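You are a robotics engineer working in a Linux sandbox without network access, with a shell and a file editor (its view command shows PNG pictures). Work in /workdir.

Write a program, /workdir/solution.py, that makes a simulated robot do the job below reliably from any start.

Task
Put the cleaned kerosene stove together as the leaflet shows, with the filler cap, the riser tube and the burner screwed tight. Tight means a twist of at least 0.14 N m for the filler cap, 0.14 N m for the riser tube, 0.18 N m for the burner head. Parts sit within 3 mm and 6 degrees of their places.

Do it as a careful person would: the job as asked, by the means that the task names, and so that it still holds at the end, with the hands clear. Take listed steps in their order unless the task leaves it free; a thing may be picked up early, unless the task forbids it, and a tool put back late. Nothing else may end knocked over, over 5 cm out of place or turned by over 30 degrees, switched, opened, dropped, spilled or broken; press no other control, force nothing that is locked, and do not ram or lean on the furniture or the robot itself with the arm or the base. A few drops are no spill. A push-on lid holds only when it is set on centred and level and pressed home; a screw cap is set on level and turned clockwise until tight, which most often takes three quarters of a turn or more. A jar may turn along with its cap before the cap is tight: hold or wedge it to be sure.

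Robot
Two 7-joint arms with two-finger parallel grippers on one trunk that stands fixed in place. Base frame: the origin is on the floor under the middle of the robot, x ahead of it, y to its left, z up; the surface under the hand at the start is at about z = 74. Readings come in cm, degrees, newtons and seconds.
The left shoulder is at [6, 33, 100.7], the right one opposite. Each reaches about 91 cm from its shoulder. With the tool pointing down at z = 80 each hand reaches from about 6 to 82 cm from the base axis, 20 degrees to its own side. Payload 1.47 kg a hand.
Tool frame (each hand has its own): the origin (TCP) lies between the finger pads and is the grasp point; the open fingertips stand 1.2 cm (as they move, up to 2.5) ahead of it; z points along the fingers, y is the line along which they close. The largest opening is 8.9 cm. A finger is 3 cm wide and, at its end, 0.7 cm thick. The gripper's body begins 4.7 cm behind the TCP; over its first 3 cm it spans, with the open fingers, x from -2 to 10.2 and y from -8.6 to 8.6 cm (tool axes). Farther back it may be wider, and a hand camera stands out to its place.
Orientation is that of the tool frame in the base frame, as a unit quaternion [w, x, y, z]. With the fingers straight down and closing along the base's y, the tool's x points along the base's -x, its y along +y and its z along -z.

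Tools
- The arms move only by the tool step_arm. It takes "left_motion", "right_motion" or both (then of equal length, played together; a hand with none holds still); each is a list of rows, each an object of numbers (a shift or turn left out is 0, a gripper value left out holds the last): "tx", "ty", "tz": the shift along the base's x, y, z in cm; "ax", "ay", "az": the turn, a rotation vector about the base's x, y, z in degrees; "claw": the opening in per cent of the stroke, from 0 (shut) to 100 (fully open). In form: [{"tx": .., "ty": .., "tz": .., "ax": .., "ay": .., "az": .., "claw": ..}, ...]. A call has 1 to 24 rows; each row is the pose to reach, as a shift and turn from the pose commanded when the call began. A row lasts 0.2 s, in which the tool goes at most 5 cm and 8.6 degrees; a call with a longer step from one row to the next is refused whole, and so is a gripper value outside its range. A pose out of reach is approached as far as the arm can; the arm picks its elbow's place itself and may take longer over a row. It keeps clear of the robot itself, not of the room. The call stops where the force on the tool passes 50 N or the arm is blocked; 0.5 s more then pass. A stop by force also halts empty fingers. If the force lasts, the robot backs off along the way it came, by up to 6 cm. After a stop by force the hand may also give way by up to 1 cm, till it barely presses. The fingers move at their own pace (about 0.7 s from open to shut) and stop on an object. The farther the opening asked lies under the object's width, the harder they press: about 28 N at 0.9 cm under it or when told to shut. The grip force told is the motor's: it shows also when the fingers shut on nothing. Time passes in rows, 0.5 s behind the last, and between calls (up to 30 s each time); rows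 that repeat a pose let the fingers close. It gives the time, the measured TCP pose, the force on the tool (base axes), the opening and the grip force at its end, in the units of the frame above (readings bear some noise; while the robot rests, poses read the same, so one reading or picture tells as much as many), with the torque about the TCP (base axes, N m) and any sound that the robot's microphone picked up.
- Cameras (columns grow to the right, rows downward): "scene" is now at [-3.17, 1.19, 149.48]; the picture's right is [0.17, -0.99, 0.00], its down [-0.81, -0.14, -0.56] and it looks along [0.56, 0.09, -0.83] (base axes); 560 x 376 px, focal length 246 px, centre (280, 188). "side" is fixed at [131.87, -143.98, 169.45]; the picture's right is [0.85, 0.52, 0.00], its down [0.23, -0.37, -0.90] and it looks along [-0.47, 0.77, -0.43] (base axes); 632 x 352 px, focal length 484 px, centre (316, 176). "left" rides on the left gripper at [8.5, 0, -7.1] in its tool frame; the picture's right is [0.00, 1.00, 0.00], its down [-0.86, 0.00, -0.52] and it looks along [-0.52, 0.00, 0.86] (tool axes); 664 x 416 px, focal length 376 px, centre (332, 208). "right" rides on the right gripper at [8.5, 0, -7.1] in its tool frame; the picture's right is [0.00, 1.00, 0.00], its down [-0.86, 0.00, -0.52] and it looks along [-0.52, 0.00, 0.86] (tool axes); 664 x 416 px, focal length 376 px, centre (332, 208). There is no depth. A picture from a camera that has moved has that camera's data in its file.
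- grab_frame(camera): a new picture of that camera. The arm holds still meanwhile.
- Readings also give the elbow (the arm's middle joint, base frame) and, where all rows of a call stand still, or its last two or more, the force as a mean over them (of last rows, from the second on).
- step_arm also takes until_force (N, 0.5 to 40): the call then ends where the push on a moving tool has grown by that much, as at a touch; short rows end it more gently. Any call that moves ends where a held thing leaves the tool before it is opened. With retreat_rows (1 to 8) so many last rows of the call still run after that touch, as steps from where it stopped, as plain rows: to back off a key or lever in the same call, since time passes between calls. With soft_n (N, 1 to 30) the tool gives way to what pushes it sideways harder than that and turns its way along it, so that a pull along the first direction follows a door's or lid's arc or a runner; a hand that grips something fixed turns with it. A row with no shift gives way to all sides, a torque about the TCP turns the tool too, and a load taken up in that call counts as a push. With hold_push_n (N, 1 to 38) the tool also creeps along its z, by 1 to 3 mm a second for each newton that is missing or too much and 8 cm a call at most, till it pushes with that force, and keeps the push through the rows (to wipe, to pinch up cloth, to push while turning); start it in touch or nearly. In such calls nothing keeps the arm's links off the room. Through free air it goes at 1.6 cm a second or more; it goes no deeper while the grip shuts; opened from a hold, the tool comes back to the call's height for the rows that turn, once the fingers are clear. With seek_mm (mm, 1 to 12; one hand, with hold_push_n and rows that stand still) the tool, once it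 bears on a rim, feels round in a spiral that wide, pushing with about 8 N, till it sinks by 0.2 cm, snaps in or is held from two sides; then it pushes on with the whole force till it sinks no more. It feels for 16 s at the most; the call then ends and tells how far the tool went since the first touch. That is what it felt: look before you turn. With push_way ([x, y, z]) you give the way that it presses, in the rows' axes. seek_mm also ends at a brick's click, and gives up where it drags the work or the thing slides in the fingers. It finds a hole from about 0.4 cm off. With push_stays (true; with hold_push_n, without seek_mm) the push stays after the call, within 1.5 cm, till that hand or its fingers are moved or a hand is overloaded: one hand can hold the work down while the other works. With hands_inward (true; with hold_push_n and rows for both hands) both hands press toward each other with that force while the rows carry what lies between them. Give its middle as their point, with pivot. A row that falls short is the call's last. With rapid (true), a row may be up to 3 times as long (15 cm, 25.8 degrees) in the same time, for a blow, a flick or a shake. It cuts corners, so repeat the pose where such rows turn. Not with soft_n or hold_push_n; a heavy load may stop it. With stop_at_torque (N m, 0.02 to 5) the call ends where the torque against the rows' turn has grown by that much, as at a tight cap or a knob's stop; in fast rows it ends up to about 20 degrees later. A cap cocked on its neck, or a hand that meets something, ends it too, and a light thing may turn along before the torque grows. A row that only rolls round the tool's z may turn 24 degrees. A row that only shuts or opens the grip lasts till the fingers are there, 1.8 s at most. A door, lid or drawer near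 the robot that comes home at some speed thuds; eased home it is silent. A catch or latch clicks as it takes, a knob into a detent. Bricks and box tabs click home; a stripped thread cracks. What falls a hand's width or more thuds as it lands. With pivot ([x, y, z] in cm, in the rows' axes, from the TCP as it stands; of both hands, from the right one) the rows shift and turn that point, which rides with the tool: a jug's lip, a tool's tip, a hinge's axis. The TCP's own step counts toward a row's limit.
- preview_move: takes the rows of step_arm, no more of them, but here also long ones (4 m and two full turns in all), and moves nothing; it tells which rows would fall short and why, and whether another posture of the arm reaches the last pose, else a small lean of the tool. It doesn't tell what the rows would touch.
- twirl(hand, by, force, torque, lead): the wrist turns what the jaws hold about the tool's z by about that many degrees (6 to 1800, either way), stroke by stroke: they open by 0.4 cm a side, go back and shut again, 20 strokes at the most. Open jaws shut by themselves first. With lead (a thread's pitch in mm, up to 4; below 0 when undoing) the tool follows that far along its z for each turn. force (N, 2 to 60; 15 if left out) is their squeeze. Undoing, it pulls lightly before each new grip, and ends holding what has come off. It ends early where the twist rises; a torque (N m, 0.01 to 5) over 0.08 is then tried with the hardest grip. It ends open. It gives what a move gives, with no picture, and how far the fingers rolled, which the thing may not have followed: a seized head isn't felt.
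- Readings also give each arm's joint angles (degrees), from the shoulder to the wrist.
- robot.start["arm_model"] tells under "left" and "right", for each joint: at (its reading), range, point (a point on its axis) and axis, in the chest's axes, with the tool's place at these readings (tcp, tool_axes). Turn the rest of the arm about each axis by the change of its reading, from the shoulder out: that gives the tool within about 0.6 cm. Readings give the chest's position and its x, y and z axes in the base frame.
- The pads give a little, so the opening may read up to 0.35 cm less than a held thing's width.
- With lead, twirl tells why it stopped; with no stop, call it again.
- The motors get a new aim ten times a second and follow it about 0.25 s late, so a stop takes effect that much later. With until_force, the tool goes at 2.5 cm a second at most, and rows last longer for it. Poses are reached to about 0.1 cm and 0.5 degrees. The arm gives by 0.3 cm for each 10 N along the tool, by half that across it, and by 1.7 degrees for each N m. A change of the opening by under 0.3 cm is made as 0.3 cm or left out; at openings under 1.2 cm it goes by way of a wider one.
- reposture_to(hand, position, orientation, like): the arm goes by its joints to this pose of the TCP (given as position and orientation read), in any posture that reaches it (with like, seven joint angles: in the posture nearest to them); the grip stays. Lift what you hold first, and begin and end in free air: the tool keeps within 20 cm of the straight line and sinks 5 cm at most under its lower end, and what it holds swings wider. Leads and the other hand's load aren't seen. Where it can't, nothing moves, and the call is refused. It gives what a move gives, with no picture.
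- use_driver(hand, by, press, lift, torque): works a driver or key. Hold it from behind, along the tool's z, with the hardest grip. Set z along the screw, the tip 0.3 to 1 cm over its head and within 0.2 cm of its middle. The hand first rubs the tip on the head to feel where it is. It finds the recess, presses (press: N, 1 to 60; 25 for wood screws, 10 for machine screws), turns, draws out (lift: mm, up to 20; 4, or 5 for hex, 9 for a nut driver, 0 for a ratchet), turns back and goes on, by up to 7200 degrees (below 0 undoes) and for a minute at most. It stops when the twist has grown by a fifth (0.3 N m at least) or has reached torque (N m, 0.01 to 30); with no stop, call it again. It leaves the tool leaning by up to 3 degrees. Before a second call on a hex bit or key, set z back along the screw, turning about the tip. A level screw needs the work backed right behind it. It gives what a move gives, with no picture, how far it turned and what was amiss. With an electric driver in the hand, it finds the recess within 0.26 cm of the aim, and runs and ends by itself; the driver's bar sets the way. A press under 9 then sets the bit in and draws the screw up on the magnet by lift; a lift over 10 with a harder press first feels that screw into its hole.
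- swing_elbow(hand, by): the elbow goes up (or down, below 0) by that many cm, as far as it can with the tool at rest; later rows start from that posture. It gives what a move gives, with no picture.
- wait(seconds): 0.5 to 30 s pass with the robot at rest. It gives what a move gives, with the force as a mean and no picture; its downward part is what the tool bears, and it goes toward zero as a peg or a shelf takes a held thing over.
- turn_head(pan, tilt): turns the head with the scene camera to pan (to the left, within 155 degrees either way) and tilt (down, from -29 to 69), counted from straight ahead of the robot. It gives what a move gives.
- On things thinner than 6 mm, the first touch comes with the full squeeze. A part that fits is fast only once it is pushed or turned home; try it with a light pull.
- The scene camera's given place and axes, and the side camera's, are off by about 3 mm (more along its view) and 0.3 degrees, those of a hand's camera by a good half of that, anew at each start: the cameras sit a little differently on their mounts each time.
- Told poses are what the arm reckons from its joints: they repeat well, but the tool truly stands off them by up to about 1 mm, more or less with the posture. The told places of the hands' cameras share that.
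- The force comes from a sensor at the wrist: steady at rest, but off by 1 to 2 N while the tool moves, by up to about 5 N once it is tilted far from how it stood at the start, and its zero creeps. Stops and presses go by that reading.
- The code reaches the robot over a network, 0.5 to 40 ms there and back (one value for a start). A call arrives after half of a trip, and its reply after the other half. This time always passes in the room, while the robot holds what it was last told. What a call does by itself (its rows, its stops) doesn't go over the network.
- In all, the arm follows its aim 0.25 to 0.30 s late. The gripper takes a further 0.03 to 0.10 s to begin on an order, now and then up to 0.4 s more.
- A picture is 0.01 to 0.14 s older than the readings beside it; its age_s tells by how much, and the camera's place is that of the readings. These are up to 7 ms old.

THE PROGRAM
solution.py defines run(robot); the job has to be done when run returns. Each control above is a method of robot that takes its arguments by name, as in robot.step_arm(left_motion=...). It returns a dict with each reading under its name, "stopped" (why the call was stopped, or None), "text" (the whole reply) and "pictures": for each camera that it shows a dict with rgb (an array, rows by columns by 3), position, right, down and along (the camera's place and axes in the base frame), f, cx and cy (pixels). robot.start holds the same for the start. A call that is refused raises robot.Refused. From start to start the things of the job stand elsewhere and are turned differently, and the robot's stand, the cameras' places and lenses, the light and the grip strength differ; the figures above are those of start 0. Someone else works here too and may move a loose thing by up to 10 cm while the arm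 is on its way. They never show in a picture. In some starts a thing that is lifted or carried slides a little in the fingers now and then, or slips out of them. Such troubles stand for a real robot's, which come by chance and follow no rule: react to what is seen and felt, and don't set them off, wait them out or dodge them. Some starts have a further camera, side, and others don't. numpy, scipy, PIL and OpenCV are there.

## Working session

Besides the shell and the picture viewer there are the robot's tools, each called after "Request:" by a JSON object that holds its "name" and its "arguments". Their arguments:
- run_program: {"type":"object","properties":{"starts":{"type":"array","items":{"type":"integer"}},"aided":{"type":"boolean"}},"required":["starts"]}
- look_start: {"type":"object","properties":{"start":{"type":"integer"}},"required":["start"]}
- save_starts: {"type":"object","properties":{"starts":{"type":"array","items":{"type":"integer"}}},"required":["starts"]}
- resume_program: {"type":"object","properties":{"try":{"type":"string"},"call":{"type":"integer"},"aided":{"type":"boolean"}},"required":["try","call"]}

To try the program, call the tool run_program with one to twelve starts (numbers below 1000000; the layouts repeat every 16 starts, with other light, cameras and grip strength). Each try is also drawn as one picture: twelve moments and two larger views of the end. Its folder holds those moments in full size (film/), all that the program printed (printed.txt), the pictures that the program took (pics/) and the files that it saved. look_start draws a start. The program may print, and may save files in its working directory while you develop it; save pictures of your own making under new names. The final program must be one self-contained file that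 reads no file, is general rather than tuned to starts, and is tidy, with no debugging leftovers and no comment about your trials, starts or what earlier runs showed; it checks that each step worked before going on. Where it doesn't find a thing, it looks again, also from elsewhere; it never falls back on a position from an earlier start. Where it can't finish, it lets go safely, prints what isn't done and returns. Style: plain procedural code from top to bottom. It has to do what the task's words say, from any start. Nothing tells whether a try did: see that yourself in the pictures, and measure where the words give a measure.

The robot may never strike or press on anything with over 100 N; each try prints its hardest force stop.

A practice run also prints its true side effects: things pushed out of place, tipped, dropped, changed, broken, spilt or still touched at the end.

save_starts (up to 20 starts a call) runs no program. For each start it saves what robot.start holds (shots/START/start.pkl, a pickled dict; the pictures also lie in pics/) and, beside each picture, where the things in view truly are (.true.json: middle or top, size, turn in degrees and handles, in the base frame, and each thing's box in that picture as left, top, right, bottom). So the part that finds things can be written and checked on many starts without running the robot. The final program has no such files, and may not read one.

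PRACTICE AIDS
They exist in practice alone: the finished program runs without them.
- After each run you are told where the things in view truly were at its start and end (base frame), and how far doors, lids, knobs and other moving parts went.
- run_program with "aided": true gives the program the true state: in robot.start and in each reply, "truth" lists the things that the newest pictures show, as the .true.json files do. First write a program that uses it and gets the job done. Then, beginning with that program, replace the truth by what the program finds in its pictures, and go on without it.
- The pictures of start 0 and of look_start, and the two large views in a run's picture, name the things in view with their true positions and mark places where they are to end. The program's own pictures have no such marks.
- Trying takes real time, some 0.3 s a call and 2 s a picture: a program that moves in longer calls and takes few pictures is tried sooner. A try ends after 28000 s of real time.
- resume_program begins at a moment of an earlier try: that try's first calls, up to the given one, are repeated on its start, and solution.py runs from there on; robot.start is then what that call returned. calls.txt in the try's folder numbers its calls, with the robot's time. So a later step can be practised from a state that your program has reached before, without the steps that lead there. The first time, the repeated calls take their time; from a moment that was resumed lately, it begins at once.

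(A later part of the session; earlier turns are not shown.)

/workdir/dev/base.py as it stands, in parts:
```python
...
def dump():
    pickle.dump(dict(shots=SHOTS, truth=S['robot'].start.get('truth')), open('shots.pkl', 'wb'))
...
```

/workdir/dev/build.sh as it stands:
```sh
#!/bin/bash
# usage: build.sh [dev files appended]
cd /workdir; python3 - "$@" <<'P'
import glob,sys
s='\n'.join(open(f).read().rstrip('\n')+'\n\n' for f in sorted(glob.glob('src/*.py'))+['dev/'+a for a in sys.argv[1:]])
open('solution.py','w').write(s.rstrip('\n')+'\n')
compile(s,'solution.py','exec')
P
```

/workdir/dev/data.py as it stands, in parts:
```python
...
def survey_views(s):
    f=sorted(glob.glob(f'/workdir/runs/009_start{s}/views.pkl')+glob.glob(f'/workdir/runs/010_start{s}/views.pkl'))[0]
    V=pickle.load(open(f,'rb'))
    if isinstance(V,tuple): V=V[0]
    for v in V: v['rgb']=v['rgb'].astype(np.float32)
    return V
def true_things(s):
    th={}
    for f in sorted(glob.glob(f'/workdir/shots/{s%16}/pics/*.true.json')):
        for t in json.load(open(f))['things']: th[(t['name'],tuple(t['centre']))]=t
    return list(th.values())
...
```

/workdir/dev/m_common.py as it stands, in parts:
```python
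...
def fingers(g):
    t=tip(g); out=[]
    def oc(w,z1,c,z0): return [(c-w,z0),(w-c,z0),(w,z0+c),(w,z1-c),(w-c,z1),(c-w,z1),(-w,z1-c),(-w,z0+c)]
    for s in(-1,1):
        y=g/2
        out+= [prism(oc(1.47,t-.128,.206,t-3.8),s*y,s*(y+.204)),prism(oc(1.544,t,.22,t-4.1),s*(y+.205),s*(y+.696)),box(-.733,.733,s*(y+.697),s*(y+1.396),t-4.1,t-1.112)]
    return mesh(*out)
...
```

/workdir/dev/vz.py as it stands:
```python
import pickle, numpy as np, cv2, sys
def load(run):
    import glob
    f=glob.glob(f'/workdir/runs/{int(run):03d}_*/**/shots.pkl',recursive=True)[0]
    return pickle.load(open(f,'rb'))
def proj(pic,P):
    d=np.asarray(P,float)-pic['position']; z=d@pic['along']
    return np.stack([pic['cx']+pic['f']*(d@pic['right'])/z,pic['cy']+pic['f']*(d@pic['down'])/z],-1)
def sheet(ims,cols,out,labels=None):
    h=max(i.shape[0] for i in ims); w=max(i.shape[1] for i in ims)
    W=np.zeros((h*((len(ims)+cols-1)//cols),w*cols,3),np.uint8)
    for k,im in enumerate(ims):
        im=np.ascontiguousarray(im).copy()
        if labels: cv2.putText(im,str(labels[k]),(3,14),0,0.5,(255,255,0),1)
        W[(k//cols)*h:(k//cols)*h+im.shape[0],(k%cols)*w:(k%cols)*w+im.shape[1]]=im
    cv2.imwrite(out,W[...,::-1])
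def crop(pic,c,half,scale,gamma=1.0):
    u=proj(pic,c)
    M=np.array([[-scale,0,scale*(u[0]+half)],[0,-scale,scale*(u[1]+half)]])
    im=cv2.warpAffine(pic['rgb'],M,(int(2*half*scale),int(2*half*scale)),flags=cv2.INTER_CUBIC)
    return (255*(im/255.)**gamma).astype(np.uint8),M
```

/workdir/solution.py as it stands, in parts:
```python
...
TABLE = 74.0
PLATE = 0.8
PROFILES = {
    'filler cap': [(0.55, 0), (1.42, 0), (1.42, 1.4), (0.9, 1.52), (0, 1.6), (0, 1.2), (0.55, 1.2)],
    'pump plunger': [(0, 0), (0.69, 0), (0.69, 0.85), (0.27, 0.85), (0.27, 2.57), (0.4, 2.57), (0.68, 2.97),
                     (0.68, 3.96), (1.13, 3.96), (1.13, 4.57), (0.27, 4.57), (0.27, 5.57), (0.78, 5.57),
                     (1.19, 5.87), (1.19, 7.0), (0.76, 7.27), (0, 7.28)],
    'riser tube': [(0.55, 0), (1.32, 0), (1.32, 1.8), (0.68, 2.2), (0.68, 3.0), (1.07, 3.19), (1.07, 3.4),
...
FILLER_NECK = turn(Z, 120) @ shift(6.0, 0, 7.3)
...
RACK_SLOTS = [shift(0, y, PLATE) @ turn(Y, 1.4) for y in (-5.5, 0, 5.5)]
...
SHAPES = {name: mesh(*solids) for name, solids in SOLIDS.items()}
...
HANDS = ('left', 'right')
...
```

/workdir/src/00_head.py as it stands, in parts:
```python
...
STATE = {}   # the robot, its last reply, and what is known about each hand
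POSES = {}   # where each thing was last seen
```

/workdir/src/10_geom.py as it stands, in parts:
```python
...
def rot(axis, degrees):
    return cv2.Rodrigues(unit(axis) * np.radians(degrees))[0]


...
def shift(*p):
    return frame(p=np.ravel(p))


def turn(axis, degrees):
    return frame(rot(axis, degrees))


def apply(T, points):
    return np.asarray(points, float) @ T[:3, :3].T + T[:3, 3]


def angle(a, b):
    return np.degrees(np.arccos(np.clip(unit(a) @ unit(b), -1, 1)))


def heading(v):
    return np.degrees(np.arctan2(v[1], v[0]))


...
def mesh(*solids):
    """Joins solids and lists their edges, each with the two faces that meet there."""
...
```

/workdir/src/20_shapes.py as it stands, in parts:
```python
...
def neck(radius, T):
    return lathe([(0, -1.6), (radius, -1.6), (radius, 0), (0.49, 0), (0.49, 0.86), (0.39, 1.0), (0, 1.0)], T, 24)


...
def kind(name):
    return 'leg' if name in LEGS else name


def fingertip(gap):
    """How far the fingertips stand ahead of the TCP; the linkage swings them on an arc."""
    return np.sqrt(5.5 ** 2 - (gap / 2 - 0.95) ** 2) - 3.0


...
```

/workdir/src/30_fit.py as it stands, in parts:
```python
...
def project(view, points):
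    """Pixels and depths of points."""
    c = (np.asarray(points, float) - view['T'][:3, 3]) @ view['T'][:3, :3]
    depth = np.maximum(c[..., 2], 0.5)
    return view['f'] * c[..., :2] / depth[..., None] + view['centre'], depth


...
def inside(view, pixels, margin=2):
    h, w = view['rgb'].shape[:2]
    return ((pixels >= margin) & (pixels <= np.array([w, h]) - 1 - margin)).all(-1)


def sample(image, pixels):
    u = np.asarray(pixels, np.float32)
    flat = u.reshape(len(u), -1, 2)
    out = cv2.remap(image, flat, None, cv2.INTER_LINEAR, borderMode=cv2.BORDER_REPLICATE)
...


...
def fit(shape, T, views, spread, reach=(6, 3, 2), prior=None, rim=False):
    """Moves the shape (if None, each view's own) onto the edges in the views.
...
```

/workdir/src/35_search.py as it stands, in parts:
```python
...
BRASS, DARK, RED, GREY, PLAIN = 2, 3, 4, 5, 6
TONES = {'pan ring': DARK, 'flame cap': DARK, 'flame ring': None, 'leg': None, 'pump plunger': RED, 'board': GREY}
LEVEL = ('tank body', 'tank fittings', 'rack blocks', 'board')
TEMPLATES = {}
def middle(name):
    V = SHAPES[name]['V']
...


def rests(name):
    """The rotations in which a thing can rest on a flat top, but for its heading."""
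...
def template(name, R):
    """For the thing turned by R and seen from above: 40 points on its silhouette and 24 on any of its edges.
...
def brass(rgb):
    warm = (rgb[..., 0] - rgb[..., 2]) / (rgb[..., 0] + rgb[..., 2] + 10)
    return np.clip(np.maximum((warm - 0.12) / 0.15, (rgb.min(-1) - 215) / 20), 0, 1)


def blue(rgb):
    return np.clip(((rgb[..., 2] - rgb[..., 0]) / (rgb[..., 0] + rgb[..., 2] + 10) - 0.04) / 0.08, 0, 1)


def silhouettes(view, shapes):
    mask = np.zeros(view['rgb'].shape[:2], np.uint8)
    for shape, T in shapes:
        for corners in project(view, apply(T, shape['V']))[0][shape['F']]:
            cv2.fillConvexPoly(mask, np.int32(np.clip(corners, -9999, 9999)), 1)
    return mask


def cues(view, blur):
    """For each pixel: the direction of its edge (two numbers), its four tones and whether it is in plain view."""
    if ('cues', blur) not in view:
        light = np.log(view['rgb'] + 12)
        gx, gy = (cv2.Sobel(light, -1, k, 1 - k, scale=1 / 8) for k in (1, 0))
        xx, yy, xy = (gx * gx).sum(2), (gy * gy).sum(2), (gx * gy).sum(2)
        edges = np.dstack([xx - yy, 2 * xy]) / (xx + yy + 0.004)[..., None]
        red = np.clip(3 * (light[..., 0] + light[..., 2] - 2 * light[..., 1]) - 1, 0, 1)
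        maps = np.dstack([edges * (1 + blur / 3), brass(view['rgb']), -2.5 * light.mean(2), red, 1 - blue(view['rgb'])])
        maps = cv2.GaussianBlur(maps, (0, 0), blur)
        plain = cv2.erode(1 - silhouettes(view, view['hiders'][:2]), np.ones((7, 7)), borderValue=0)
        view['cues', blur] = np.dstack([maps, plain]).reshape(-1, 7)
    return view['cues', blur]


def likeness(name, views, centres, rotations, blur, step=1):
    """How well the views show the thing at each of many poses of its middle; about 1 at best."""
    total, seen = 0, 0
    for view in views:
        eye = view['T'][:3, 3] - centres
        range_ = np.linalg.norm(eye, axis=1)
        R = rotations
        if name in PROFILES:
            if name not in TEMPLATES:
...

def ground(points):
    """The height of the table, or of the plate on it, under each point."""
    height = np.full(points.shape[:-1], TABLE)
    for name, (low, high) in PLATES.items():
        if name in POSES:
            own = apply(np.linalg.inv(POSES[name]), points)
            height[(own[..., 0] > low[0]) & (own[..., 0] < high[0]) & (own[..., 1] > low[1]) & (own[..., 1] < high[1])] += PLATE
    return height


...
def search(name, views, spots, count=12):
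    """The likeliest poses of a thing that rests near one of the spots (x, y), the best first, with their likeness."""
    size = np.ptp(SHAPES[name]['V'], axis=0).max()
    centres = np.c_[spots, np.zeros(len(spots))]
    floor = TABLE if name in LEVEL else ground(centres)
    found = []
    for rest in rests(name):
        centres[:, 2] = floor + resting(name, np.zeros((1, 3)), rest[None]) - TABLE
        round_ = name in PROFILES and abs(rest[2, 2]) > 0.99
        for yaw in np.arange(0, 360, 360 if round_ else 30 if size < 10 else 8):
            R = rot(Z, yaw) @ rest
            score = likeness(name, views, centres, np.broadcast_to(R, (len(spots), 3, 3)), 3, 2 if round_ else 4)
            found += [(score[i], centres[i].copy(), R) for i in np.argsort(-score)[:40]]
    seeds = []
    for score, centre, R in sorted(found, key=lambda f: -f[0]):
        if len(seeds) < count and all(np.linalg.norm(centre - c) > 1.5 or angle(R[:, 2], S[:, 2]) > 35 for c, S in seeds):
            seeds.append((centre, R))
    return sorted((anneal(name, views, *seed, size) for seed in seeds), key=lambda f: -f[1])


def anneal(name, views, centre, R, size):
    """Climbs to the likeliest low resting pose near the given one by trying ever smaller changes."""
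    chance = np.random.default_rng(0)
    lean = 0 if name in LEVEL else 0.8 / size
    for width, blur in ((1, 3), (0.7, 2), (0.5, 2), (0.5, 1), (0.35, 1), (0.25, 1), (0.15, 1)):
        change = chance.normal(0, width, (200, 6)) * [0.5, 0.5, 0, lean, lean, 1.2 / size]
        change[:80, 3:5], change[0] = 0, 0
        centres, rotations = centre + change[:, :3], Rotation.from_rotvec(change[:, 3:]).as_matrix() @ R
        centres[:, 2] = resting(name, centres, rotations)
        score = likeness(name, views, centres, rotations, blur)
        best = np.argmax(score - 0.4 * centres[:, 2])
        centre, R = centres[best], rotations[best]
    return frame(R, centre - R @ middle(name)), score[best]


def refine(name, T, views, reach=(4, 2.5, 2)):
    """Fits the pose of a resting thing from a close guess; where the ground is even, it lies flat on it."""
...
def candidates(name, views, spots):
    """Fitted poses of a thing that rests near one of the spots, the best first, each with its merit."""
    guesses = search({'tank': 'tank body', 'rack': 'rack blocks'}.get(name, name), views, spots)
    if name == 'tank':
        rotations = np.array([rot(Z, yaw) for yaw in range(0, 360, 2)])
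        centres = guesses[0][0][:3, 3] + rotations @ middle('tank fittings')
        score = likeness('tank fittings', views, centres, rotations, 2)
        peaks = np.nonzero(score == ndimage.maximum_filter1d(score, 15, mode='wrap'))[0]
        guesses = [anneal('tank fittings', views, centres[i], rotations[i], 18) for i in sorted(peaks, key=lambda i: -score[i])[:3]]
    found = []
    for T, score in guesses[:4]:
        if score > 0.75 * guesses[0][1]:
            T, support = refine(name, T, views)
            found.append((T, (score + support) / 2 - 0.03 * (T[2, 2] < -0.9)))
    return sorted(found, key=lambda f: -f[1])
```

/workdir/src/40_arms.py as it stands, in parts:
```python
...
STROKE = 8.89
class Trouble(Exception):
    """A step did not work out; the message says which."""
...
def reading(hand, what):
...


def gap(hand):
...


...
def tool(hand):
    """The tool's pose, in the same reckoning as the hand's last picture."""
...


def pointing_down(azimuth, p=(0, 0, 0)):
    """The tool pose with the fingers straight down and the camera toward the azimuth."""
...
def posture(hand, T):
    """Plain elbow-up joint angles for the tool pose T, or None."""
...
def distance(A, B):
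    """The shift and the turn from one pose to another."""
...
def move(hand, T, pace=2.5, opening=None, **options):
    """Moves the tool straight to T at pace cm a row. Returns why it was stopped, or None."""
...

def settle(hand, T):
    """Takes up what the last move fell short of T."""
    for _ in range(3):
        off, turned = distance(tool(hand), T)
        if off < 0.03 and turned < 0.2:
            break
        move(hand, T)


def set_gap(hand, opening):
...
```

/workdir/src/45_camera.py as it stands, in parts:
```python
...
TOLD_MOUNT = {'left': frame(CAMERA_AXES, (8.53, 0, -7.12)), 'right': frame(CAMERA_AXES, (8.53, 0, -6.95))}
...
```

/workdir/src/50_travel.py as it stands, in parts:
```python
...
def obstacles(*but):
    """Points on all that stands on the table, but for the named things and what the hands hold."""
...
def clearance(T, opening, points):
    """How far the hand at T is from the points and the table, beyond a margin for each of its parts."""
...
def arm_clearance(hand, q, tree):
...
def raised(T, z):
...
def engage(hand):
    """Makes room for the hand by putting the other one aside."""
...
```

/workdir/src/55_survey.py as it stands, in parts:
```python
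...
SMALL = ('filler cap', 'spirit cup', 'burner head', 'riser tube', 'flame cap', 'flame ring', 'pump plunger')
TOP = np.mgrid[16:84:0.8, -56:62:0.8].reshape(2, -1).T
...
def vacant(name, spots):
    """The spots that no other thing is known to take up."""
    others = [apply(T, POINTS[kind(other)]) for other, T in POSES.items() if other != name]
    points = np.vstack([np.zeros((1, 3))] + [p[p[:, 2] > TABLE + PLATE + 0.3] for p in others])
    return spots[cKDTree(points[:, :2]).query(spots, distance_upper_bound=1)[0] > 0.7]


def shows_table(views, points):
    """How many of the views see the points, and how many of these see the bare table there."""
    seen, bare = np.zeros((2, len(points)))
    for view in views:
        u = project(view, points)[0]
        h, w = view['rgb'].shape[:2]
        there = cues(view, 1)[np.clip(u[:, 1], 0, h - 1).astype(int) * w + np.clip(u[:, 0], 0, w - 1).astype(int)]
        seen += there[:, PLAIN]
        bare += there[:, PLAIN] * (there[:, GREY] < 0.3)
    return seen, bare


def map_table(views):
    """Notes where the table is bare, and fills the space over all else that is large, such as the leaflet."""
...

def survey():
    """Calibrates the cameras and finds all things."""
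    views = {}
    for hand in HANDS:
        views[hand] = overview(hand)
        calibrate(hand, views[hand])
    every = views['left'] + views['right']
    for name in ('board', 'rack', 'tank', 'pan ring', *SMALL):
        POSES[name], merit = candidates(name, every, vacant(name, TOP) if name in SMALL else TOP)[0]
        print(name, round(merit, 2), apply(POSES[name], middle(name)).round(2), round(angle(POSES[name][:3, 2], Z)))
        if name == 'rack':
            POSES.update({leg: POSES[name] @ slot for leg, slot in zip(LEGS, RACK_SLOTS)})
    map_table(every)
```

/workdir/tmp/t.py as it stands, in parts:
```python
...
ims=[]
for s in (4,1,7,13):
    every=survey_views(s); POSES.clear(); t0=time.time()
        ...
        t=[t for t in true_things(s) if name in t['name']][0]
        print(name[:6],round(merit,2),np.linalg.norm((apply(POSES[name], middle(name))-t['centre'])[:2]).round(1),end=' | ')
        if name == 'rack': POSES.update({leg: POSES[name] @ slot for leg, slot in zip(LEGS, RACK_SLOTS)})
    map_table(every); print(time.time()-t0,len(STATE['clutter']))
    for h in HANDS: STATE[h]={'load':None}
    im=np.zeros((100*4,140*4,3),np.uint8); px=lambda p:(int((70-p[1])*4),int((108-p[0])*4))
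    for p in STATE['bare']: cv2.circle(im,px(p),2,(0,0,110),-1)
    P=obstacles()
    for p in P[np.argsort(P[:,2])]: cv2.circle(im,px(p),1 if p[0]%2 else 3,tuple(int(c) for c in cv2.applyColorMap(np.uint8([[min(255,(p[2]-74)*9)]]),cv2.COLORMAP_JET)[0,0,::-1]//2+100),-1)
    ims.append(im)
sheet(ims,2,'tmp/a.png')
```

View /workdir/tmp/a.png

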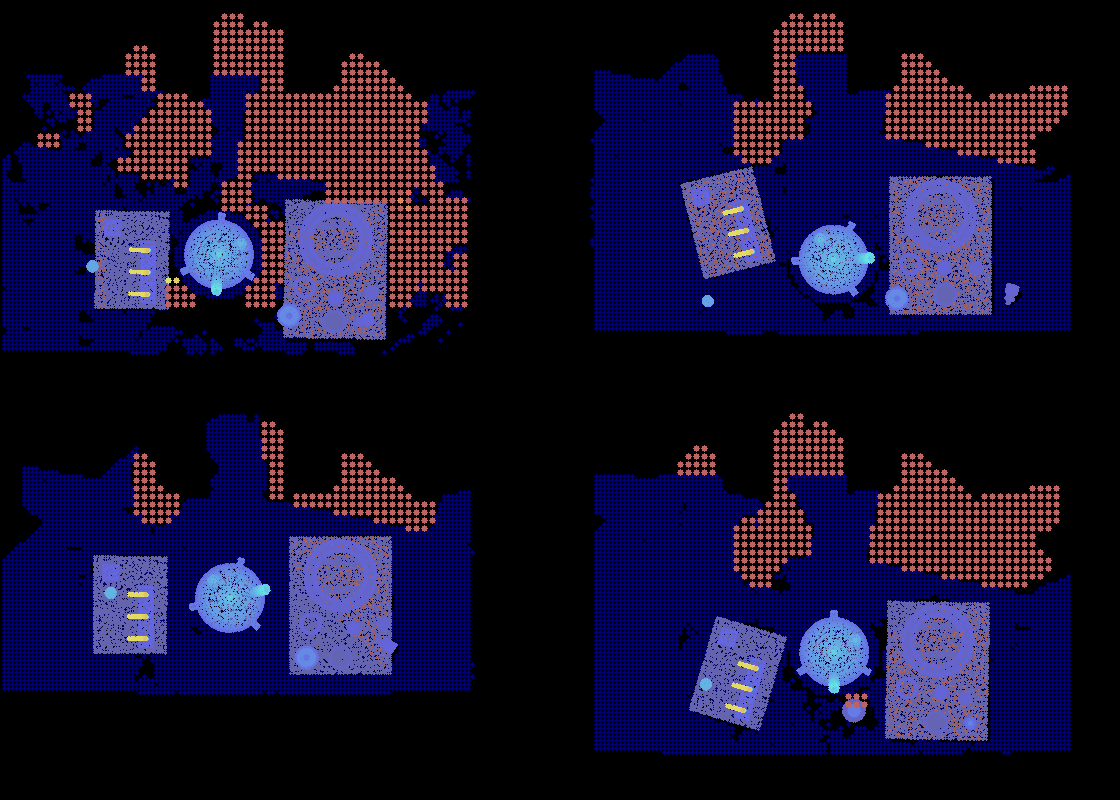

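```bash
cd /workdir && python3 - <<'E'
s=open('src/35_search.py').read()
a=s.index("def blue(rgb)"); b=s.index("def silhouettes(")
s=s[:a]+s[b:]
s=s.replace("red, 1 - blue(view['rgb'])])","red, grey])")
s=s.replace("        maps = np.dstack([edges *","        grey = np.clip(4 * (light[..., 0] - light[..., 2]), -9, 0.5)\n        maps = np.dstack([edges *")
a=s.index("def likeness("); b=s.index("def ground(")
s=s[:a]+'''def cues_at(view, blur, u):
    """The cues at pixels, which are given as columns and rows."""
    h, w = view['rgb'].shape[:2]
    return cues(view, blur).take(np.clip(u[1] + 0.5, 0, h - 1).astype(int) * w + np.clip(u[0] + 0.5, 0, w - 1).astype(int), 0)


def templates(name, rotations, eye):
    """The template for each of many poses, and its rotation; eye points from each to the camera."""
    if name not in TEMPLATES:
        turned = [rot(Y, -a) for a in range(0, 181, 10)] if name in PROFILES else rests(name)
        TEMPLATES[name] = np.array([template(name, R) for R in turned])
    if name not in PROFILES:
        return np.argmax(rotations[:, 2] @ np.array([rest[2] for rest in rests(name)]).T, 1), rotations
    axis = rotations[:, :, 2]
    side = np.cross(axis, eye) + 1e-6
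    sine = np.linalg.norm(side, axis=1)
    side /= sine[:, None]
    slant = np.degrees(np.arctan2(sine, (axis * eye).sum(1)))
    return np.round(slant / 10).astype(int), np.stack([np.cross(side, axis), side, axis], 2)


def likeness(name, views, centres, rotations, blur, step=1):
    """How well the views show the thing at each of many poses of its middle; about 1 at best."""
    total, seen = np.zeros((2, len(centres)))
    tone, rim = TONES.get(name, BRASS), 40 // step
    for view in views:
        some = inside(view, project(view, centres)[0], -12 * np.abs(SHAPES[name]['V'][:, :2]).max())
        eye = view['T'][:3, 3] - centres[some]
        which, R = templates(name, rotations[some], eye)
        own = TEMPLATES[name][:, :, ::step][which]
        points, normals = (own @ np.float32(R.transpose(0, 2, 1) @ view['T'][:3, :3])[:, None]).transpose(1, 3, 0, 2)
        points = points - np.float32(eye @ view['T'][:3, :3]).T[:, :, None]
        slope = points[:2] / np.maximum(points[2], 0.5)
        n = normals[:2] - slope * normals[2]
        n /= np.sqrt(n[0] ** 2 + n[1] ** 2 + 1e-9)
        u = slope * np.float32(view['f']) + np.float32(view['centre'])[:, None, None]
        on = cues_at(view, blur, u)
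        within, beyond = (cues_at(view, blur, (u + side * (1 + blur) * n)[..., :rim]) for side in (-1, 1))
        score = ((on[..., 0] * (n[0] ** 2 - n[1] ** 2) + on[..., 1] * 2 * n[0] * n[1]) * on[..., PLAIN]).mean(1)
        if tone:
            contrast = (np.clip(within[..., tone] - beyond[..., tone], -1, 1) * on[:, :rim, PLAIN]).mean(1)
            score = 0.6 * score + (0.4 * contrast if tone != RED else np.minimum(contrast, 0.25))
        if tone in (DARK, None):
            score -= 0.5 * (within[..., BRASS] * on[:, :rim, PLAIN]).mean(1)
        total[some] += score
        seen[some] += on[..., PLAIN].mean(1)
    return total / (np.maximum(seen, min(0.8 * len(views), 1.5)) + 0.1 * min(len(views), 2))


def promising(name, views, spots):
    """The spots where the views show the thing's colour."""
    tone = TONES.get(name, BRASS)
    if tone not in (BRASS, RED) or name == 'rack blocks':
        return spots
    shown = np.zeros(len(spots), bool)
    for height in (1.5, 3, 7):
        there = np.array([cues_at(view, 3, project(view, np.c_[spots, np.full(len(spots), TABLE + height)])[0].T) for view in views])
        shown |= (there[..., tone] * there[..., PLAIN]).sum(0) > 0.25 * there[..., PLAIN].sum(0)
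    if not shown.any():
        return spots
    return spots[cKDTree(spots[shown]).query(spots, distance_upper_bound=5)[0] < (4 if tone == RED else 1)]


'''+s[b:]
s=s.replace("""    centres = np.c_[spots, np.zeros(len(spots))]
    floor =""","""    spots = promising(name, views, spots)
    if size > 20:
        spots = spots[np.unique(np.round(spots / 1.5), axis=0, return_index=True)[1]]
    centres = np.c_[spots, np.zeros(len(spots))]
    floor =""")
s=s.replace("(len(spots), 3, 3)), 3, 2 if round_ else 4)","(len(spots), 3, 3)), 6 if size > 20 else 3, 2)")
s=s.replace("for width, blur in ((1, 3), (0.7, 2)","for width, blur in ((1, 3), (1, 3), (0.7, 2)")
open('src/35_search.py','w').write(s)
s=open('src/55_survey.py').read()
a=s.index("def shows_table("); b=s.index("def survey(")
s=s[:a]+'''def find_clutter(views):
    """Points that fill the large, light things which are no part of the stove, such as the leaflet."""
    grid = np.mgrid[30:105:2, -70:70:2, TABLE + 0.5:TABLE + 29:2].transpose(1, 2, 3, 0)
    seen, empty = np.zeros((2, *grid.shape[:3]), bool)
    for view in views:
        maps = cues(view, 1).reshape(*view['rgb'].shape[:2], -1)
        light = (maps[..., BRASS] > 0.5) | (maps[..., DARK] < np.median(maps[..., DARK][maps[..., PLAIN] > 0]) - 0.7)
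        light = cv2.morphologyEx(np.float32(light), cv2.MORPH_CLOSE, np.ones((25, 25)))
        u = project(view, grid)[0]
        plain = cues_at(view, 1, np.moveaxis(u, -1, 0))[..., PLAIN] > 0
        seen |= plain
        empty |= plain & (sample(light, u) < 0.5)
    feet = grid[:, :, 0]
    stove = cKDTree(np.vstack([apply(T, POINTS[kind(name)])[:, :2] for name, T in POSES.items()]))
    footprint = ndimage.binary_opening((seen & ~empty)[..., 0] & (stove.query(feet[..., :2])[0] > 3), np.ones((3, 3)))
    return grid[footprint[..., None] & ~empty]


'''+s[b:]
s=s.replace("    map_table(every)","    STATE['clutter'] = find_clutter(every)")
open('src/55_survey.py','w').write(s)
s=open('tmp/t.py').read()
s=s.replace("map_table(every);","STATE['clutter'] = find_clutter(every);").replace("    for p in STATE['bare']: cv2.circle(im,px(p),2,(0,0,110),-1)\n","")
s=s.replace("for s in (4,1,7,13):","for s in eval(sys.argv[1]):").replace("    ims.append(im)","    ims.append(cv2.resize(im,None,fx=.68,fy=.68,interpolation=cv2.INTER_AREA))").replace("sheet(ims,2,'tmp/a.png')","sheet(ims,4,sys.argv[2],list(eval(sys.argv[1])))")
s=s.replace("print(name[:6],round(merit,2),np.linalg.norm((apply(POSES[name], middle(name))-t['centre'])[:2]).round(1),end=' | ')","e=np.linalg.norm((apply(POSES[name], middle(name))-t['centre'])[:2]); dt=angle(POSES[name][:3,2],Z)-t['tilt']\n        if e>0.35 or abs(dt)>8 or merit<0.4: print(s,name,round(merit,2),e.round(1),round(dt),end=' | ')")
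open('dev/t_survey.py','w').write(s)
E
export OMP_NUM_THREADS=1; (python3 dev/t_survey.py "range(8)" tmp/a1.png > tmp/o1 & python3 dev/t_survey.py "range(8,16)" tmp/a2.png > tmp/o2; wait); cat tmp/o1 tmp/o2; python3 -c "
import cv2,numpy as np; cv2.imwrite('tmp/a.png',np.vstack([cv2.imread('tmp/a1.png'),cv2.imread('tmp/a2.png')]))"
```

```text
27.919981241226196 4494
28.357998371124268 5003
25.445154666900635 3553
24.540780067443848 3779
4 tank 0.39 0.2 0 | 23.954692125320435 7030
5 tank 0.39 0.1 0 | 25.601725816726685 5732
6 pump plunger 0.52 1.1 18 | 25.975706338882446 5590
27.360283374786377 5427
29.537621021270752 5948
9 riser tube 0.44 39.6 27 | 28.732726097106934 6787
10 rack 0.28 10.2 0 | 26.88473653793335 2117
11 spirit cup 0.62 0.2 180 | 11 flame cap 0.65 0.2 180 | 21.80728840827942 3579
12 spirit cup 0.59 0.2 180 | 24.107501745224 5135
23.66924023628235 5917
25.945281744003296 6684
26.600521564483643 4175
```

View /workdir/tmp/a.png

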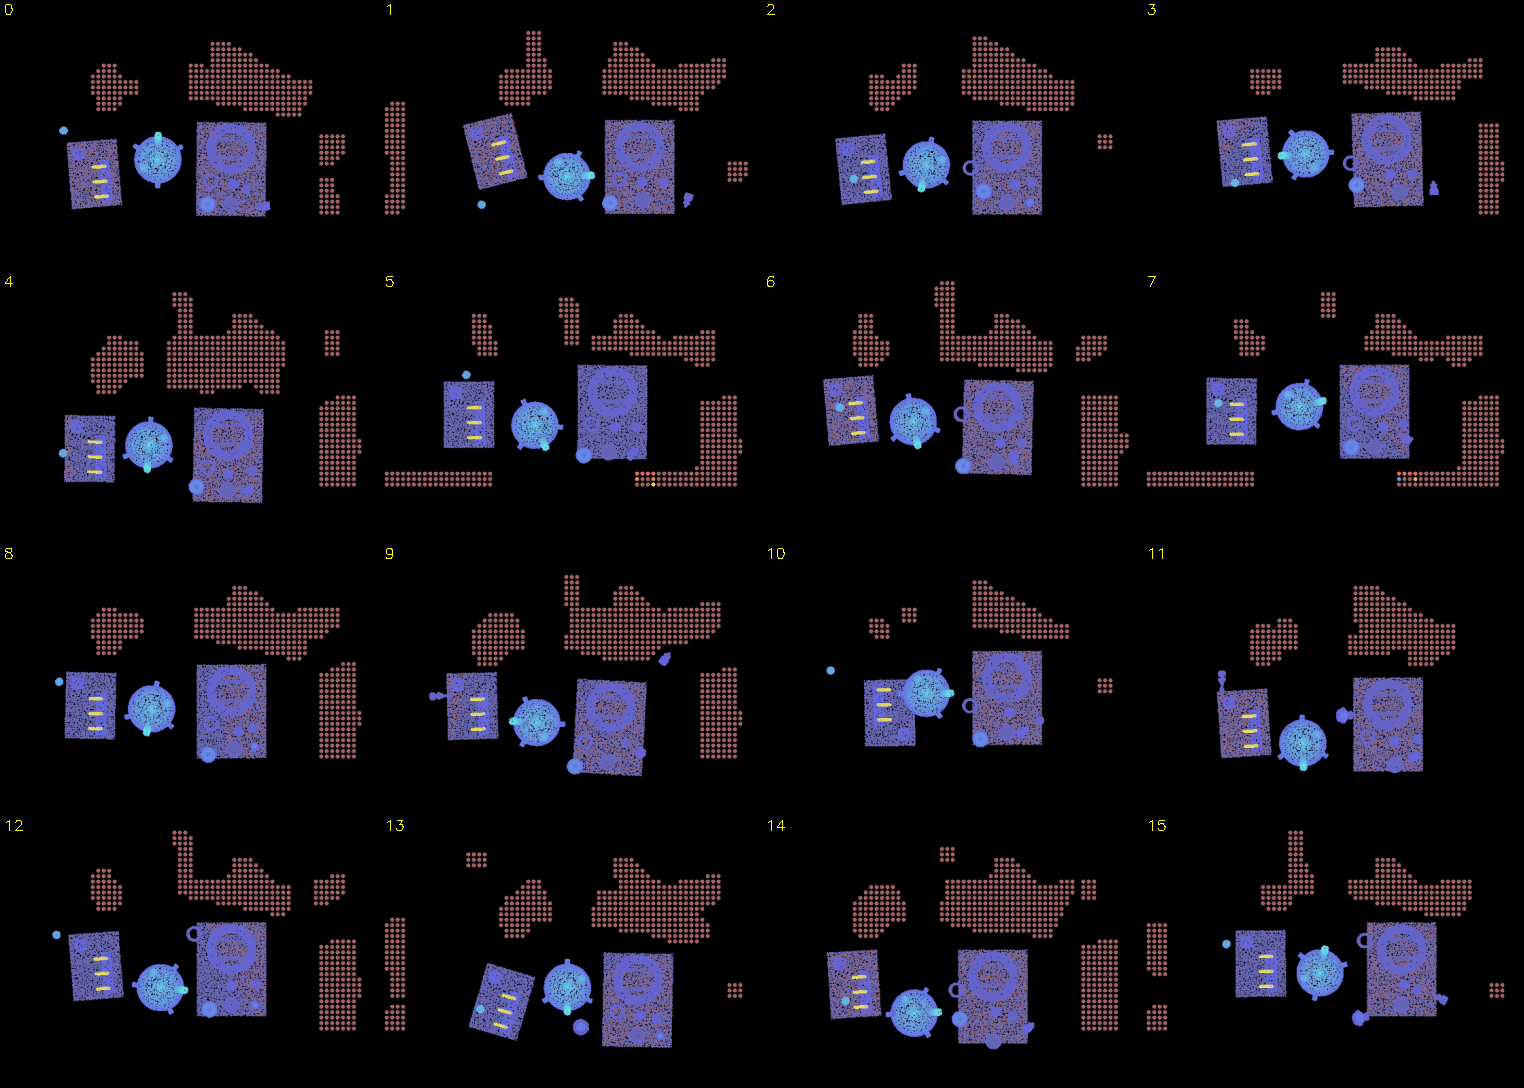

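```bash
cd /workdir && python3 - <<'E'
s=open('src/35_search.py').read()
s=s.replace("""    warm = (rgb[..., 0] - rgb[..., 2]) / (rgb[..., 0] + rgb[..., 2] + 10)
    return np.clip(np.maximum((warm - 0.12) / 0.15, (rgb.min(-1) - 215) / 20), 0, 1)
""","""    \"\"\"How surely each pixel is yellowish, or so bright that it has no colour left.\"\"\"
    r, g, b = np.moveaxis(rgb, -1, 0)
    yellow = np.minimum(((r - b) / (r + b + 10) - 0.12) / 0.15, ((g - b) / (np.abs(r - b) + 5) - 0.2) / 0.2)
    return np.clip(np.maximum(yellow, (rgb.min(-1) - 215) / 20), 0, 1)
""")
s=s.replace("size > 20","size > 30").replace("- 0.03 * (T[2, 2] < -0.9)","- 0.06 * (T[2, 2] < -0.9)")
s=s.replace("    for T, score in guesses[:4]:\n        if score > 0.75 * guesses[0][1]:","    for T, score in guesses[:5]:\n        if score > 0.7 * guesses[0][1]:")
s=s.replace("    return sorted((anneal(name, views, *seed, size) for seed in seeds), key=lambda f: -f[1])","""    best = []
    for T, score in sorted((anneal(name, views, *seed, size) for seed in seeds), key=lambda f: -f[1]):
        if all(distance(T, other)[0] > 0.5 or angle(T[:3, 2], other[:3, 2]) > 12 for other, _ in best):
            best.append((T, score))
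    return best""")
open('src/35_search.py','w').write(s)
s=open('src/55_survey.py').read()
s=s.replace("""    points = np.vstack([np.zeros((1, 3))] + [p[p[:, 2] > TABLE + PLATE + 0.3] for p in others])
    return spots[cKDTree(points[:, :2]).query(spots, distance_upper_bound=1)[0] > 0.7]""","""    points = np.vstack([p[p[:, 2] > TABLE + PLATE + 0.3] for p in others])
    spots = spots[cKDTree(points[:, :2]).query(spots, distance_upper_bound=1)[0] > 0.7]
    return spots[cKDTree(STATE['clutter'][:, :2]).query(spots, distance_upper_bound=2)[0] > 1.5]""")
s=s.replace("def find_clutter(views):","def find_clutter(views, least):").replace('no part of the stove, such as the leaflet."""','no part of the stove, such as the leaflet.\n\n    Those that cover less than least cm2 are left out.\n    """')
s=s.replace("    return grid[footprint[..., None] & ~empty]","""    labels = ndimage.label(footprint)[0]
    footprint &= 4 * np.bincount(labels.ravel())[labels] >= least
    return grid[footprint[..., None] & ~empty]""")
a=s.index("    for name in ('board', 'rack'")
s=s[:a]+'''    find_all(every)


def find_all(every):
    for name in ('board', 'rack', 'tank', 'pan ring'):
        POSES[name], merit = candidates(name, every, TOP)[0]
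        note(name, merit)
    POSES.update({leg: POSES['rack'] @ slot for leg, slot in zip(LEGS, RACK_SLOTS)})
    STATE['clutter'] = find_clutter(every, 160)
    for name in SMALL:
        POSES[name], merit = candidates(name, every, vacant(name, TOP))[0]
        note(name, merit)
    STATE['clutter'] = find_clutter(every, 36)


def note(name, merit):
    pass
'''
open('src/55_survey.py','w').write(s)
s=open('dev/t_survey.py').read()
a=s.index("    for name in ('board'"); b=s.index("    for h in HANDS")
s=s[:a]+'''    def note(name,merit):
        t=[t for t in true_things(s) if name in t['name']][0]
        e=np.linalg.norm((apply(POSES[name], middle(name))-t['centre'])[:2]); dt=angle(POSES[name][:3,2],Z)-t['tilt']
        if e>0.35 or abs(dt)>8 or merit<0.4: print(s,name,round(merit,2),e.round(1),round(dt),end=' | ')
    find_all(every); print('%.0fs'%(time.time()-t0),end=' ')
'''+s[b:]
open('dev/t_survey.py','w').write(s)
E
export OMP_NUM_THREADS=1; (python3 dev/t_survey.py "range(8)" tmp/a1.png > tmp/o1 & python3 dev/t_survey.py "range(8,16)" tmp/a2.png > tmp/o2; wait); cat tmp/o1 tmp/o2
```

```text
29s 28s 26s 27s 4 rack 0.35 9.8 0 | 4 tank 0.38 0.2 0 | 27s 5 tank 0.39 0.1 0 | 23s 6 pump plunger 0.52 1.1 18 | 23s 24s 31s 28s 10 tank 0.4 0.3 0 | 26s 25s 25s 22s 23s 23s 
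```

```bash
cd /workdir && python3 - <<'E'
s=open('src/35_search.py').read()
s=s.replace("""    found = []
    for T, score in guesses[:5]:""","""    elif name in PLATES:
        both = [T @ turn(Z, half) for T, _ in guesses[:2] for half in (0, 180)]
        guesses = sorted((anneal(name, views, apply(T, middle(name)), T[:3, :3], 30) for T in both), key=lambda f: -f[1])
    found = []
    for T, score in guesses[:5]:""")
s=s.replace("'board': GREY}","'board': GREY, 'rack': GREY}").replace("'rack blocks', 'board')","'rack blocks', *PLATES)")
open('src/35_search.py','w').write(s)
E
cat > tmp/t.py <<'E'
exec(open('/workdir/dev/data.py').read())
for s in eval(sys.argv[1]):
    V=survey_views(s); POSES.clear()
    for n in ('rack','board'):
        t=[t for t in true_things(s) if n in t['name']][0]
        print(s,n,[(round(float(m),2),round(float(np.linalg.norm((apply(T,middle(n))-t['centre'])[:2])),1),round(heading(T[:3,0]))) for T,m in candidates(n,V,TOP)][:4],end=' ')
    print()
E
export OMP_NUM_THREADS=1; (python3 tmp/t.py "0,2,4,5" > tmp/o1 & python3 tmp/t.py "7,8,10,12" > tmp/o2; wait); cat tmp/o1 tmp/o2
```

```text
0 rack [(0.63, 0.1, 95), (0.63, 0.1, 95)] 0 board [(0.53, 0.0, -1), (0.4, 0.1, 179), (0.38, 35.4, -101), (0.35, 35.4, 80)] 
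2 rack [(0.52, 0.1, 96), (0.52, 0.1, 96)] 2 board [(0.46, 0.2, 0), (0.38, 0.2, 180), (0.32, 34.9, -102), (0.3, 34.9, 78)] 
4 rack [(0.61, 0.2, 89)] 4 board [(0.47, 0.1, -1), (0.38, 0.2, 179), (0.31, 36.0, -96)] 
5 rack [(0.61, 0.2, 90), (0.61, 0.2, 90)] 5 board [(0.51, 0.0, 0), (0.5, 0.0, 0), (0.38, 0.1, 180), (0.38, 0.1, 180)] 
7 rack [(0.57, 0.1, 90)] 7 board [(0.55, 0.2, 0), (0.43, 0.2, -180)] 
8 rack [(0.64, 0.1, 89), (0.64, 0.1, 89)] 8 board [(0.5, 0.1, 0), (0.38, 0.1, -180), (0.36, 36.0, -103), (0.32, 36.3, 78)] 
10 rack [(0.59, 0.2, 91), (0.59, 0.2, 91)] 10 board [(0.47, 0.2, 0), (0.37, 0.2, -180), (0.36, 63.9, 90)] 
12 rack [(0.56, 0.1, 95), (0.56, 0.1, 95)] 12 board [(0.52, 0.2, 0), (0.4, 0.2, -180), (0.35, 67.3, 90)] 
```

```bash
cd /workdir && cat > src/60_grasp.py <<'E'
# ------------------------------------------------------------------ grasping

# The width that is gripped, the height of the grip's middle, and how far the fingertips reach beyond it.
GRIPS = {'filler cap': (2.84, 0.95, 0.5), 'pump plunger': (2.38, 6.45, 1.0), 'riser tube': (2.64, 1.1, 0.65),
         'spirit cup': (5.38, 0.7, 0.45), 'burner head': (4.18, 4.15, 0.5), 'flame ring': (4.98, 1.1, 0.6),
         'flame cap': (2.36, 1.75, 0.4), 'leg': (0.48, 16.2, 1.8), 'pan ring': (2.7, 0.55, 0.35)}


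def grasp(name, roll, lean=0):
    """A tool pose in the part's frame: rolled about the part's axis and leaning off it about the jaws' line."""
    width, height, reach = GRIPS[kind(name)]
    return (turn(Z, roll) @ shift(0, 7.54 * (name == 'pan ring'), height) @ turn(X, 180) @ turn(Y, lean)
            @ shift(0, 0, reach - fingertip(width)))


def ease(hand, T, openings, points):
    """How well the hand can work at T, with room for itself and its arm and the wrist far from its stops; None if it cannot."""
    room = min(clearance(T, opening, points) for opening in openings)
    q = posture(hand, T) if room > 0 else None
    if q is None or arm_clearance(hand, q, cKDTree(points[::5])) < 1:
        return None
    return min(room, 0.3) - (q[6] / 220) ** 4 - (angle(T[:3, 2], -Z) / 150) ** 2


def hiders(name):
    """What may hide the named thing from a camera."""
    return [(SHAPES[kind(other)], T) for other, T in POSES.items()
            if other not in (name, *PLATES) and distance(T, POSES[name])[0] < 25]


def among(name, views):
    return [{**view, 'hiders': view['hiders'] + hiders(name)} for view in views]


def look_at(hand, name, azimuth, height):
    """A picture of a thing from height above it, from about the azimuth's side."""
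    points = apply(POSES[name], POINTS[kind(name)])
    above = np.r_[apply(POSES[name], middle(kind(name)))[:2], points[:, 2].max() + height]
    others = obstacles()
    for up in (0, 4, 8, 14):
        for aside in (0, 30, -30, 60, -60, 90, -90, 180):
            T = pointing_down(azimuth + aside, above + up * Z)
            if clearance(T, STROKE, others) > 2 and ease(hand, T, [STROKE], others) is not None:
                go(hand, T, STROKE)
                return look(hand)
    raise Trouble('the %s is out of reach' % name)


def near(centre, radius):
    spots = np.mgrid[-radius:radius + 0.1:0.6, -radius:radius + 0.1:0.6].reshape(2, -1).T
    return spots[np.linalg.norm(spots, axis=1) <= radius] + centre[:2]


def sight(hand, name, azimuth):
    """Finds a loose part anew, at first where it was last seen. Returns the views that show it."""
    views = [look_at(hand, name, azimuth, 22 if name == 'pan ring' else 9)]
    centre = apply(POSES[name], middle(name))
    POSES[name], merit = candidates(name, views, near(centre, 1.8))[0]
    note(name, merit)
    return views


def choose_grasp(hand, name, leans=(0,)):
    """The best grasp of a part where it is now, and the opening to come with."""
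    points, width = obstacles(name), GRIPS[kind(name)][0]
    options = []
    for spare in (2.0, 1.4, 0.9, 0.6):
        for roll in range(0, 360, 10):
            for lean in leans:
                G = grasp(name, roll, lean)
                merit = ease(hand, POSES[name] @ G, (width + spare, width), points)
                if merit is not None:
                    options.append((merit, G, width + spare))
        if options:
            return max(options, key=lambda option: option[0])[1:]
    raise Trouble('there is no room to grasp the ' + name)


def take(hand, name):
    """Picks a part up."""
    G, opening = choose_grasp(hand, name)
    azimuth = heading((POSES[name] @ G)[:3, 0])
    before = POSES[name]
    views = sight(hand, name, azimuth + 70)
    G, opening = choose_grasp(hand, name)
    go(hand, shift(0, 0, 5) @ POSES[name] @ G, opening + 1.5)
    views.append(look(hand))
    T, support = refine(name, POSES[name], among(name, views))
    POSES[name] = T
    note(name, support)
    settle(hand, shift(0, 0, 4) @ T @ G, opening)
    stopped = move(hand, T @ G, 1.5, until_force=4)
    width = GRIPS[kind(name)][0]
    set_gap(hand, width - 0.9)
    STATE[hand].update(load=name, grip=np.linalg.inv(tool(hand)) @ T)
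    STATE[hand]['grip'][1, 3] = -G[1, :3] @ G[:3, 3] * 0 if name != 'pan ring' else STATE[hand]['grip'][1, 3]
    print('took', name, stopped, gap(hand), reading(hand, 'grasp_force'), reading(hand, 'force'))
    move(hand, shift(0, 0, 5) @ tool(hand))


def in_hand(hand, view):
    """Measures how the load sits in the fingers."""
    name, grip = STATE[hand]['load'], STATE[hand]['grip']
    T, support = fit(SHAPES[kind(name)], view['tool'] @ grip, [view], [0.15, 0.15, 0.1, 2, 2, 0.01], (8, 4, 2.5, 2))
    print('in hand', round(support, 2), (np.linalg.inv(view['tool']) @ T)[:3, 3].round(2), 'was', grip[:3, 3].round(2), 'tilt', round(angle(T[:3, 2], (view['tool'] @ grip)[:3, 2]), 1))
    POSES[name] = T
E
python3 - <<'E'
s=open('/workdir/src/40_arms.py').read()
s=s.replace('''def settle(hand, T):
    """Takes up what the last move fell short of T."""
    for _ in range(3):
''','''def settle(hand, T, opening=None):
    """Moves to T and takes up what that move falls short."""
    move(hand, T, opening=opening)
    for _ in range(2):
''')
open('/workdir/src/40_arms.py','w').write(s)
E
cat > dev/dbg.py <<'E'
# ---- development only: checkpoints, logging and overlays
import pickle, os, glob, time
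np.set_printoptions(precision=2, suppress=True, linewidth=200)
DBG = {'calls': 0, 'views': [], 'n': 0, 'log': open('log.txt', 'w')}
def log(*a): print(*a, file=DBG['log'], flush=True)
def note(name, merit):
    log('  seen', name, round(float(merit), 2), apply(POSES[name], middle(kind(name))).round(2), 'tilt', round(angle(POSES[name][:3, 2], Z), 1))
def _flush():
    for k, v in DBG['views']:
        keep = {a: b for a, b in v.items() if isinstance(a, str) and a != 'hiders'}
        keep['rgb'] = np.clip(v['rgb'] + .5, 0, 255).astype(np.uint8)
        poses = dict(POSES)
        for h in HANDS:
            if STATE[h]['load'] and h == v['hand']: poses[STATE[h]['load']] = v['tool'] @ STATE[h]['grip']
        pickle.dump((keep, poses, v.get('load')), open('v%03d.pkl' % k, 'wb'))
    DBG['views'] = []
_call, _look = call, look
def call(control, **a):
    _flush()
    r = _call(control, **a)
    DBG['calls'] += 1
    h = a.get('hand') or ('left' if 'left_motion' in a else 'right')
    opts = {k: v for k, v in a.items() if k not in ('hand', 'left_motion', 'right_motion', 'position', 'orientation', 'like')}
    log('%d %s %s %s p%s f%s m%s g%.2f/%.0f %s' % (DBG['calls'], control[:4], h[0], opts or '', reading(h, 'position'), reading(h, 'force').round(1), reading(h, 'wrist_torque'), gap(h), reading(h, 'grasp_force'), (r['stopped'] or '')[:90]))
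    if control == 'twirl' or 'seek_mm' in a or 'sound' in r['text'] or 'heard' in r['text']: log('     TEXT', [l for l in r['text'].split('\n') if not l.startswith(('left_', 'right_', 'chest', 'head', 'time'))])
    return r
def look(hand):
    _flush()
    v = _look(hand); DBG['calls'] += 1; v['gap'] = gap(hand); v['load'] = STATE[hand]['load']
    DBG['views'].append((DBG['calls'], v)); log(DBG['calls'], 'look', hand)
    return v
def checkpoint(label):
    _flush()
    log('== checkpoint', label, 'call', DBG['calls'])
    pickle.dump(({k: v for k, v in STATE.items() if k not in ('robot', 'now')}, POSES, DBG['calls'], {k: STATE['robot'].start[k] for k in ('arm_model', 'chest position')}), open('cp_%s.pkl' % label.replace(' ', '_'), 'wb'))
def begin(robot, cp=None):
    STATE.update(robot=robot, now=robot.start, clutter=np.array([[200., 0, 0]]))
    for h in HANDS: STATE[h] = {'bias': np.eye(4), 'mount': TOLD_MOUNT[h], 'load': None}
    if cp:
        s, p, DBG['calls'], st = pickle.load(open(glob.glob('/workdir/runs/' + cp)[0], 'rb'))
        STATE.update(s); POSES.update(p)
        for k in st: robot.start.setdefault(k, st[k])
E
cat > dev/e6.py <<'E'
def aim(hand, name, seat, hover):
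    G = np.linalg.inv(STATE[hand]['grip'])
    points = obstacles()
    opts = []
    for roll in range(0, 360, 10):
        e = [ease(hand, POSES['tank'] @ seat @ turn(Z, roll + d) @ shift(0, 0, 1) @ G, [gap(hand)], points) for d in (0, 70)]
        if None not in e: opts.append((sum(e), roll))
    roll = max(opts)[1]
    views = []
    for d in (70, 0):
        go(hand, POSES['tank'] @ seat @ turn(Z, roll + d) @ shift(0, 0, hover) @ G)
        v = look(hand); in_hand(hand, v)
        v['hiders'].append((SHAPES[name], POSES[name])); views.append(v)
    POSES['tank'], sup = refine('tank', POSES['tank'], views, (8, 4, 2.5, 2)); note('tank', sup)
    D = POSES['tank'] @ seat
    L, sup = fit(mesh(neck(1.21 if name == 'filler cap' else 1.31, np.eye(4))), D, views, [.15, .15, .15, .3, .3, .01], (4, 2.5, 2))
    log('local', sup, L[:3, 3] - D[:3, 3], D[:3, 3])
    return L @ turn(Z, roll), G
def run(robot):
    begin(robot)
    for hand in HANDS: move(hand, raised(tool(hand), 108))
    survey(); checkpoint('surveyed')
    engage('right')
    take('right', 'filler cap'); checkpoint('took')
    D, G = aim('right', 'filler cap', FILLER_NECK, 4.0)
    settle('right', D @ shift(0, 0, 1.4) @ G)
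    move('right', D @ shift(0, 0, -0.3) @ G, 0.3, until_force=4)
    log('height', (np.linalg.inv(D) @ tool('right') @ STATE['right']['grip'])[:3, 3]); STATE['D'] = D; checkpoint('on')
    call('twirl', hand='right', by=720, force=20, torque=0.2, lead=1.5)
    log('height', (np.linalg.inv(D) @ tool('right') @ STATE['right']['grip'])[:3, 3])
    look('right')
    move('right', shift(0, 0, 5) @ tool('right'), opening=5); STATE['right']['load'] = None; POSES['filler cap'] = D
    look('right'); _flush()
E
dev/build.sh dbg.py e6.py
```

```text
(no output)
```

Request:
{"name": "run_program", "arguments": {"starts": [2]}}

```text
start 2: the program ran to its end; ended at 155 s after 59 calls; force stops 0; side effects: none; picture: runs/011_start2/film.png
truly, at the start (base frame, cm): stove tank middle [47.4, 9.6, 79.4], turned -101.0 degrees; spirit cup middle [33.5, -20.0, 75.4], turned -90.0 degrees; flame ring middle [46.3, -6.6, 75.5], turned -74.0 degrees; flame cap middle [40.3, -22.9, 75.9], turned 136.0 degrees; pump plunger middle [42.2, 36.2, 78.4], turned 59.0 degrees; stove leg middle [37.5, 29.7, 84.3], turned -84.0 degrees; stove leg middle [43.0, 30.3, 84.3], turned -84.0 degrees; stove leg middle [48.4, 30.8, 84.3], turned -84.0 degrees; pan ring middle [54.0, -20.0, 76.1], turned -90.0 degrees; filler cap middle [41.0, -29.0, 75.6], turned -90.0 degrees; riser tube middle [33.5, -28.5, 77.1], turned -90.0 degrees; burner head middle [37.7, -11.4, 77.2], turned 28.0 degrees; burner parts board middle [46.5, -20.0, 74.8], turned -90.0 degrees; leg rack middle [45.7, 32.6, 75.9], turned -84.0 degrees
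truly, at the end (base frame, cm): stove tank middle [47.5, 9.5, 79.4], turned -101.0 degrees; spirit cup middle [33.5, -20.0, 75.4], turned -90.0 degrees; flame ring middle [46.3, -6.6, 75.5], turned -74.0 degrees; flame cap middle [40.3, -22.9, 75.9], turned 136.0 degrees; pump plunger middle [42.2, 36.2, 78.4], turned 59.0 degrees; stove leg middle [37.5, 29.7, 84.3], turned -84.0 degrees; stove leg middle [43.0, 30.3, 84.3], turned -84.0 degrees; stove leg middle [48.4, 30.8, 84.3], turned -84.0 degrees; pan ring middle [54.0, -20.0, 76.1], turned -90.0 degrees; filler cap middle [49.3, 3.9, 82.5], turned -102.0 degrees; riser tube middle [33.5, -28.5, 77.1], turned -90.0 degrees; burner head middle [37.7, -11.4, 77.2], turned 28.0 degrees; burner parts board middle [46.5, -20.0, 74.8], turned -90.0 degrees; leg rack middle [45.7, 32.6, 75.9], turned -84.0 degrees; yellow school t-shirt middle [77.9, 22.0, 77.5], its own corners (two of the hem, then the upper outer ends) [[69.8, 22.5, 74.2], [77.4, 24.3, 74.1], [79.5, 12.2, 74.1], [71.8, 29.3, 74.3]], the middle of its top edge [87.1, 16.7, 74.2], 17% lying open; stove leaflet middle [78.0, -24.0, 87.3], turned -102.0 degrees
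took filler cap None 2.92 26.1 [-0.1 -0.4  0.2]
in hand 0.59 [-0.07 -0.01  3.04] was [-0.04  0.    2.98] tilt 0.6
in hand 0.61 [-0.05 -0.01  3.06] was [-0.04  0.    2.98] tilt 0.5
```

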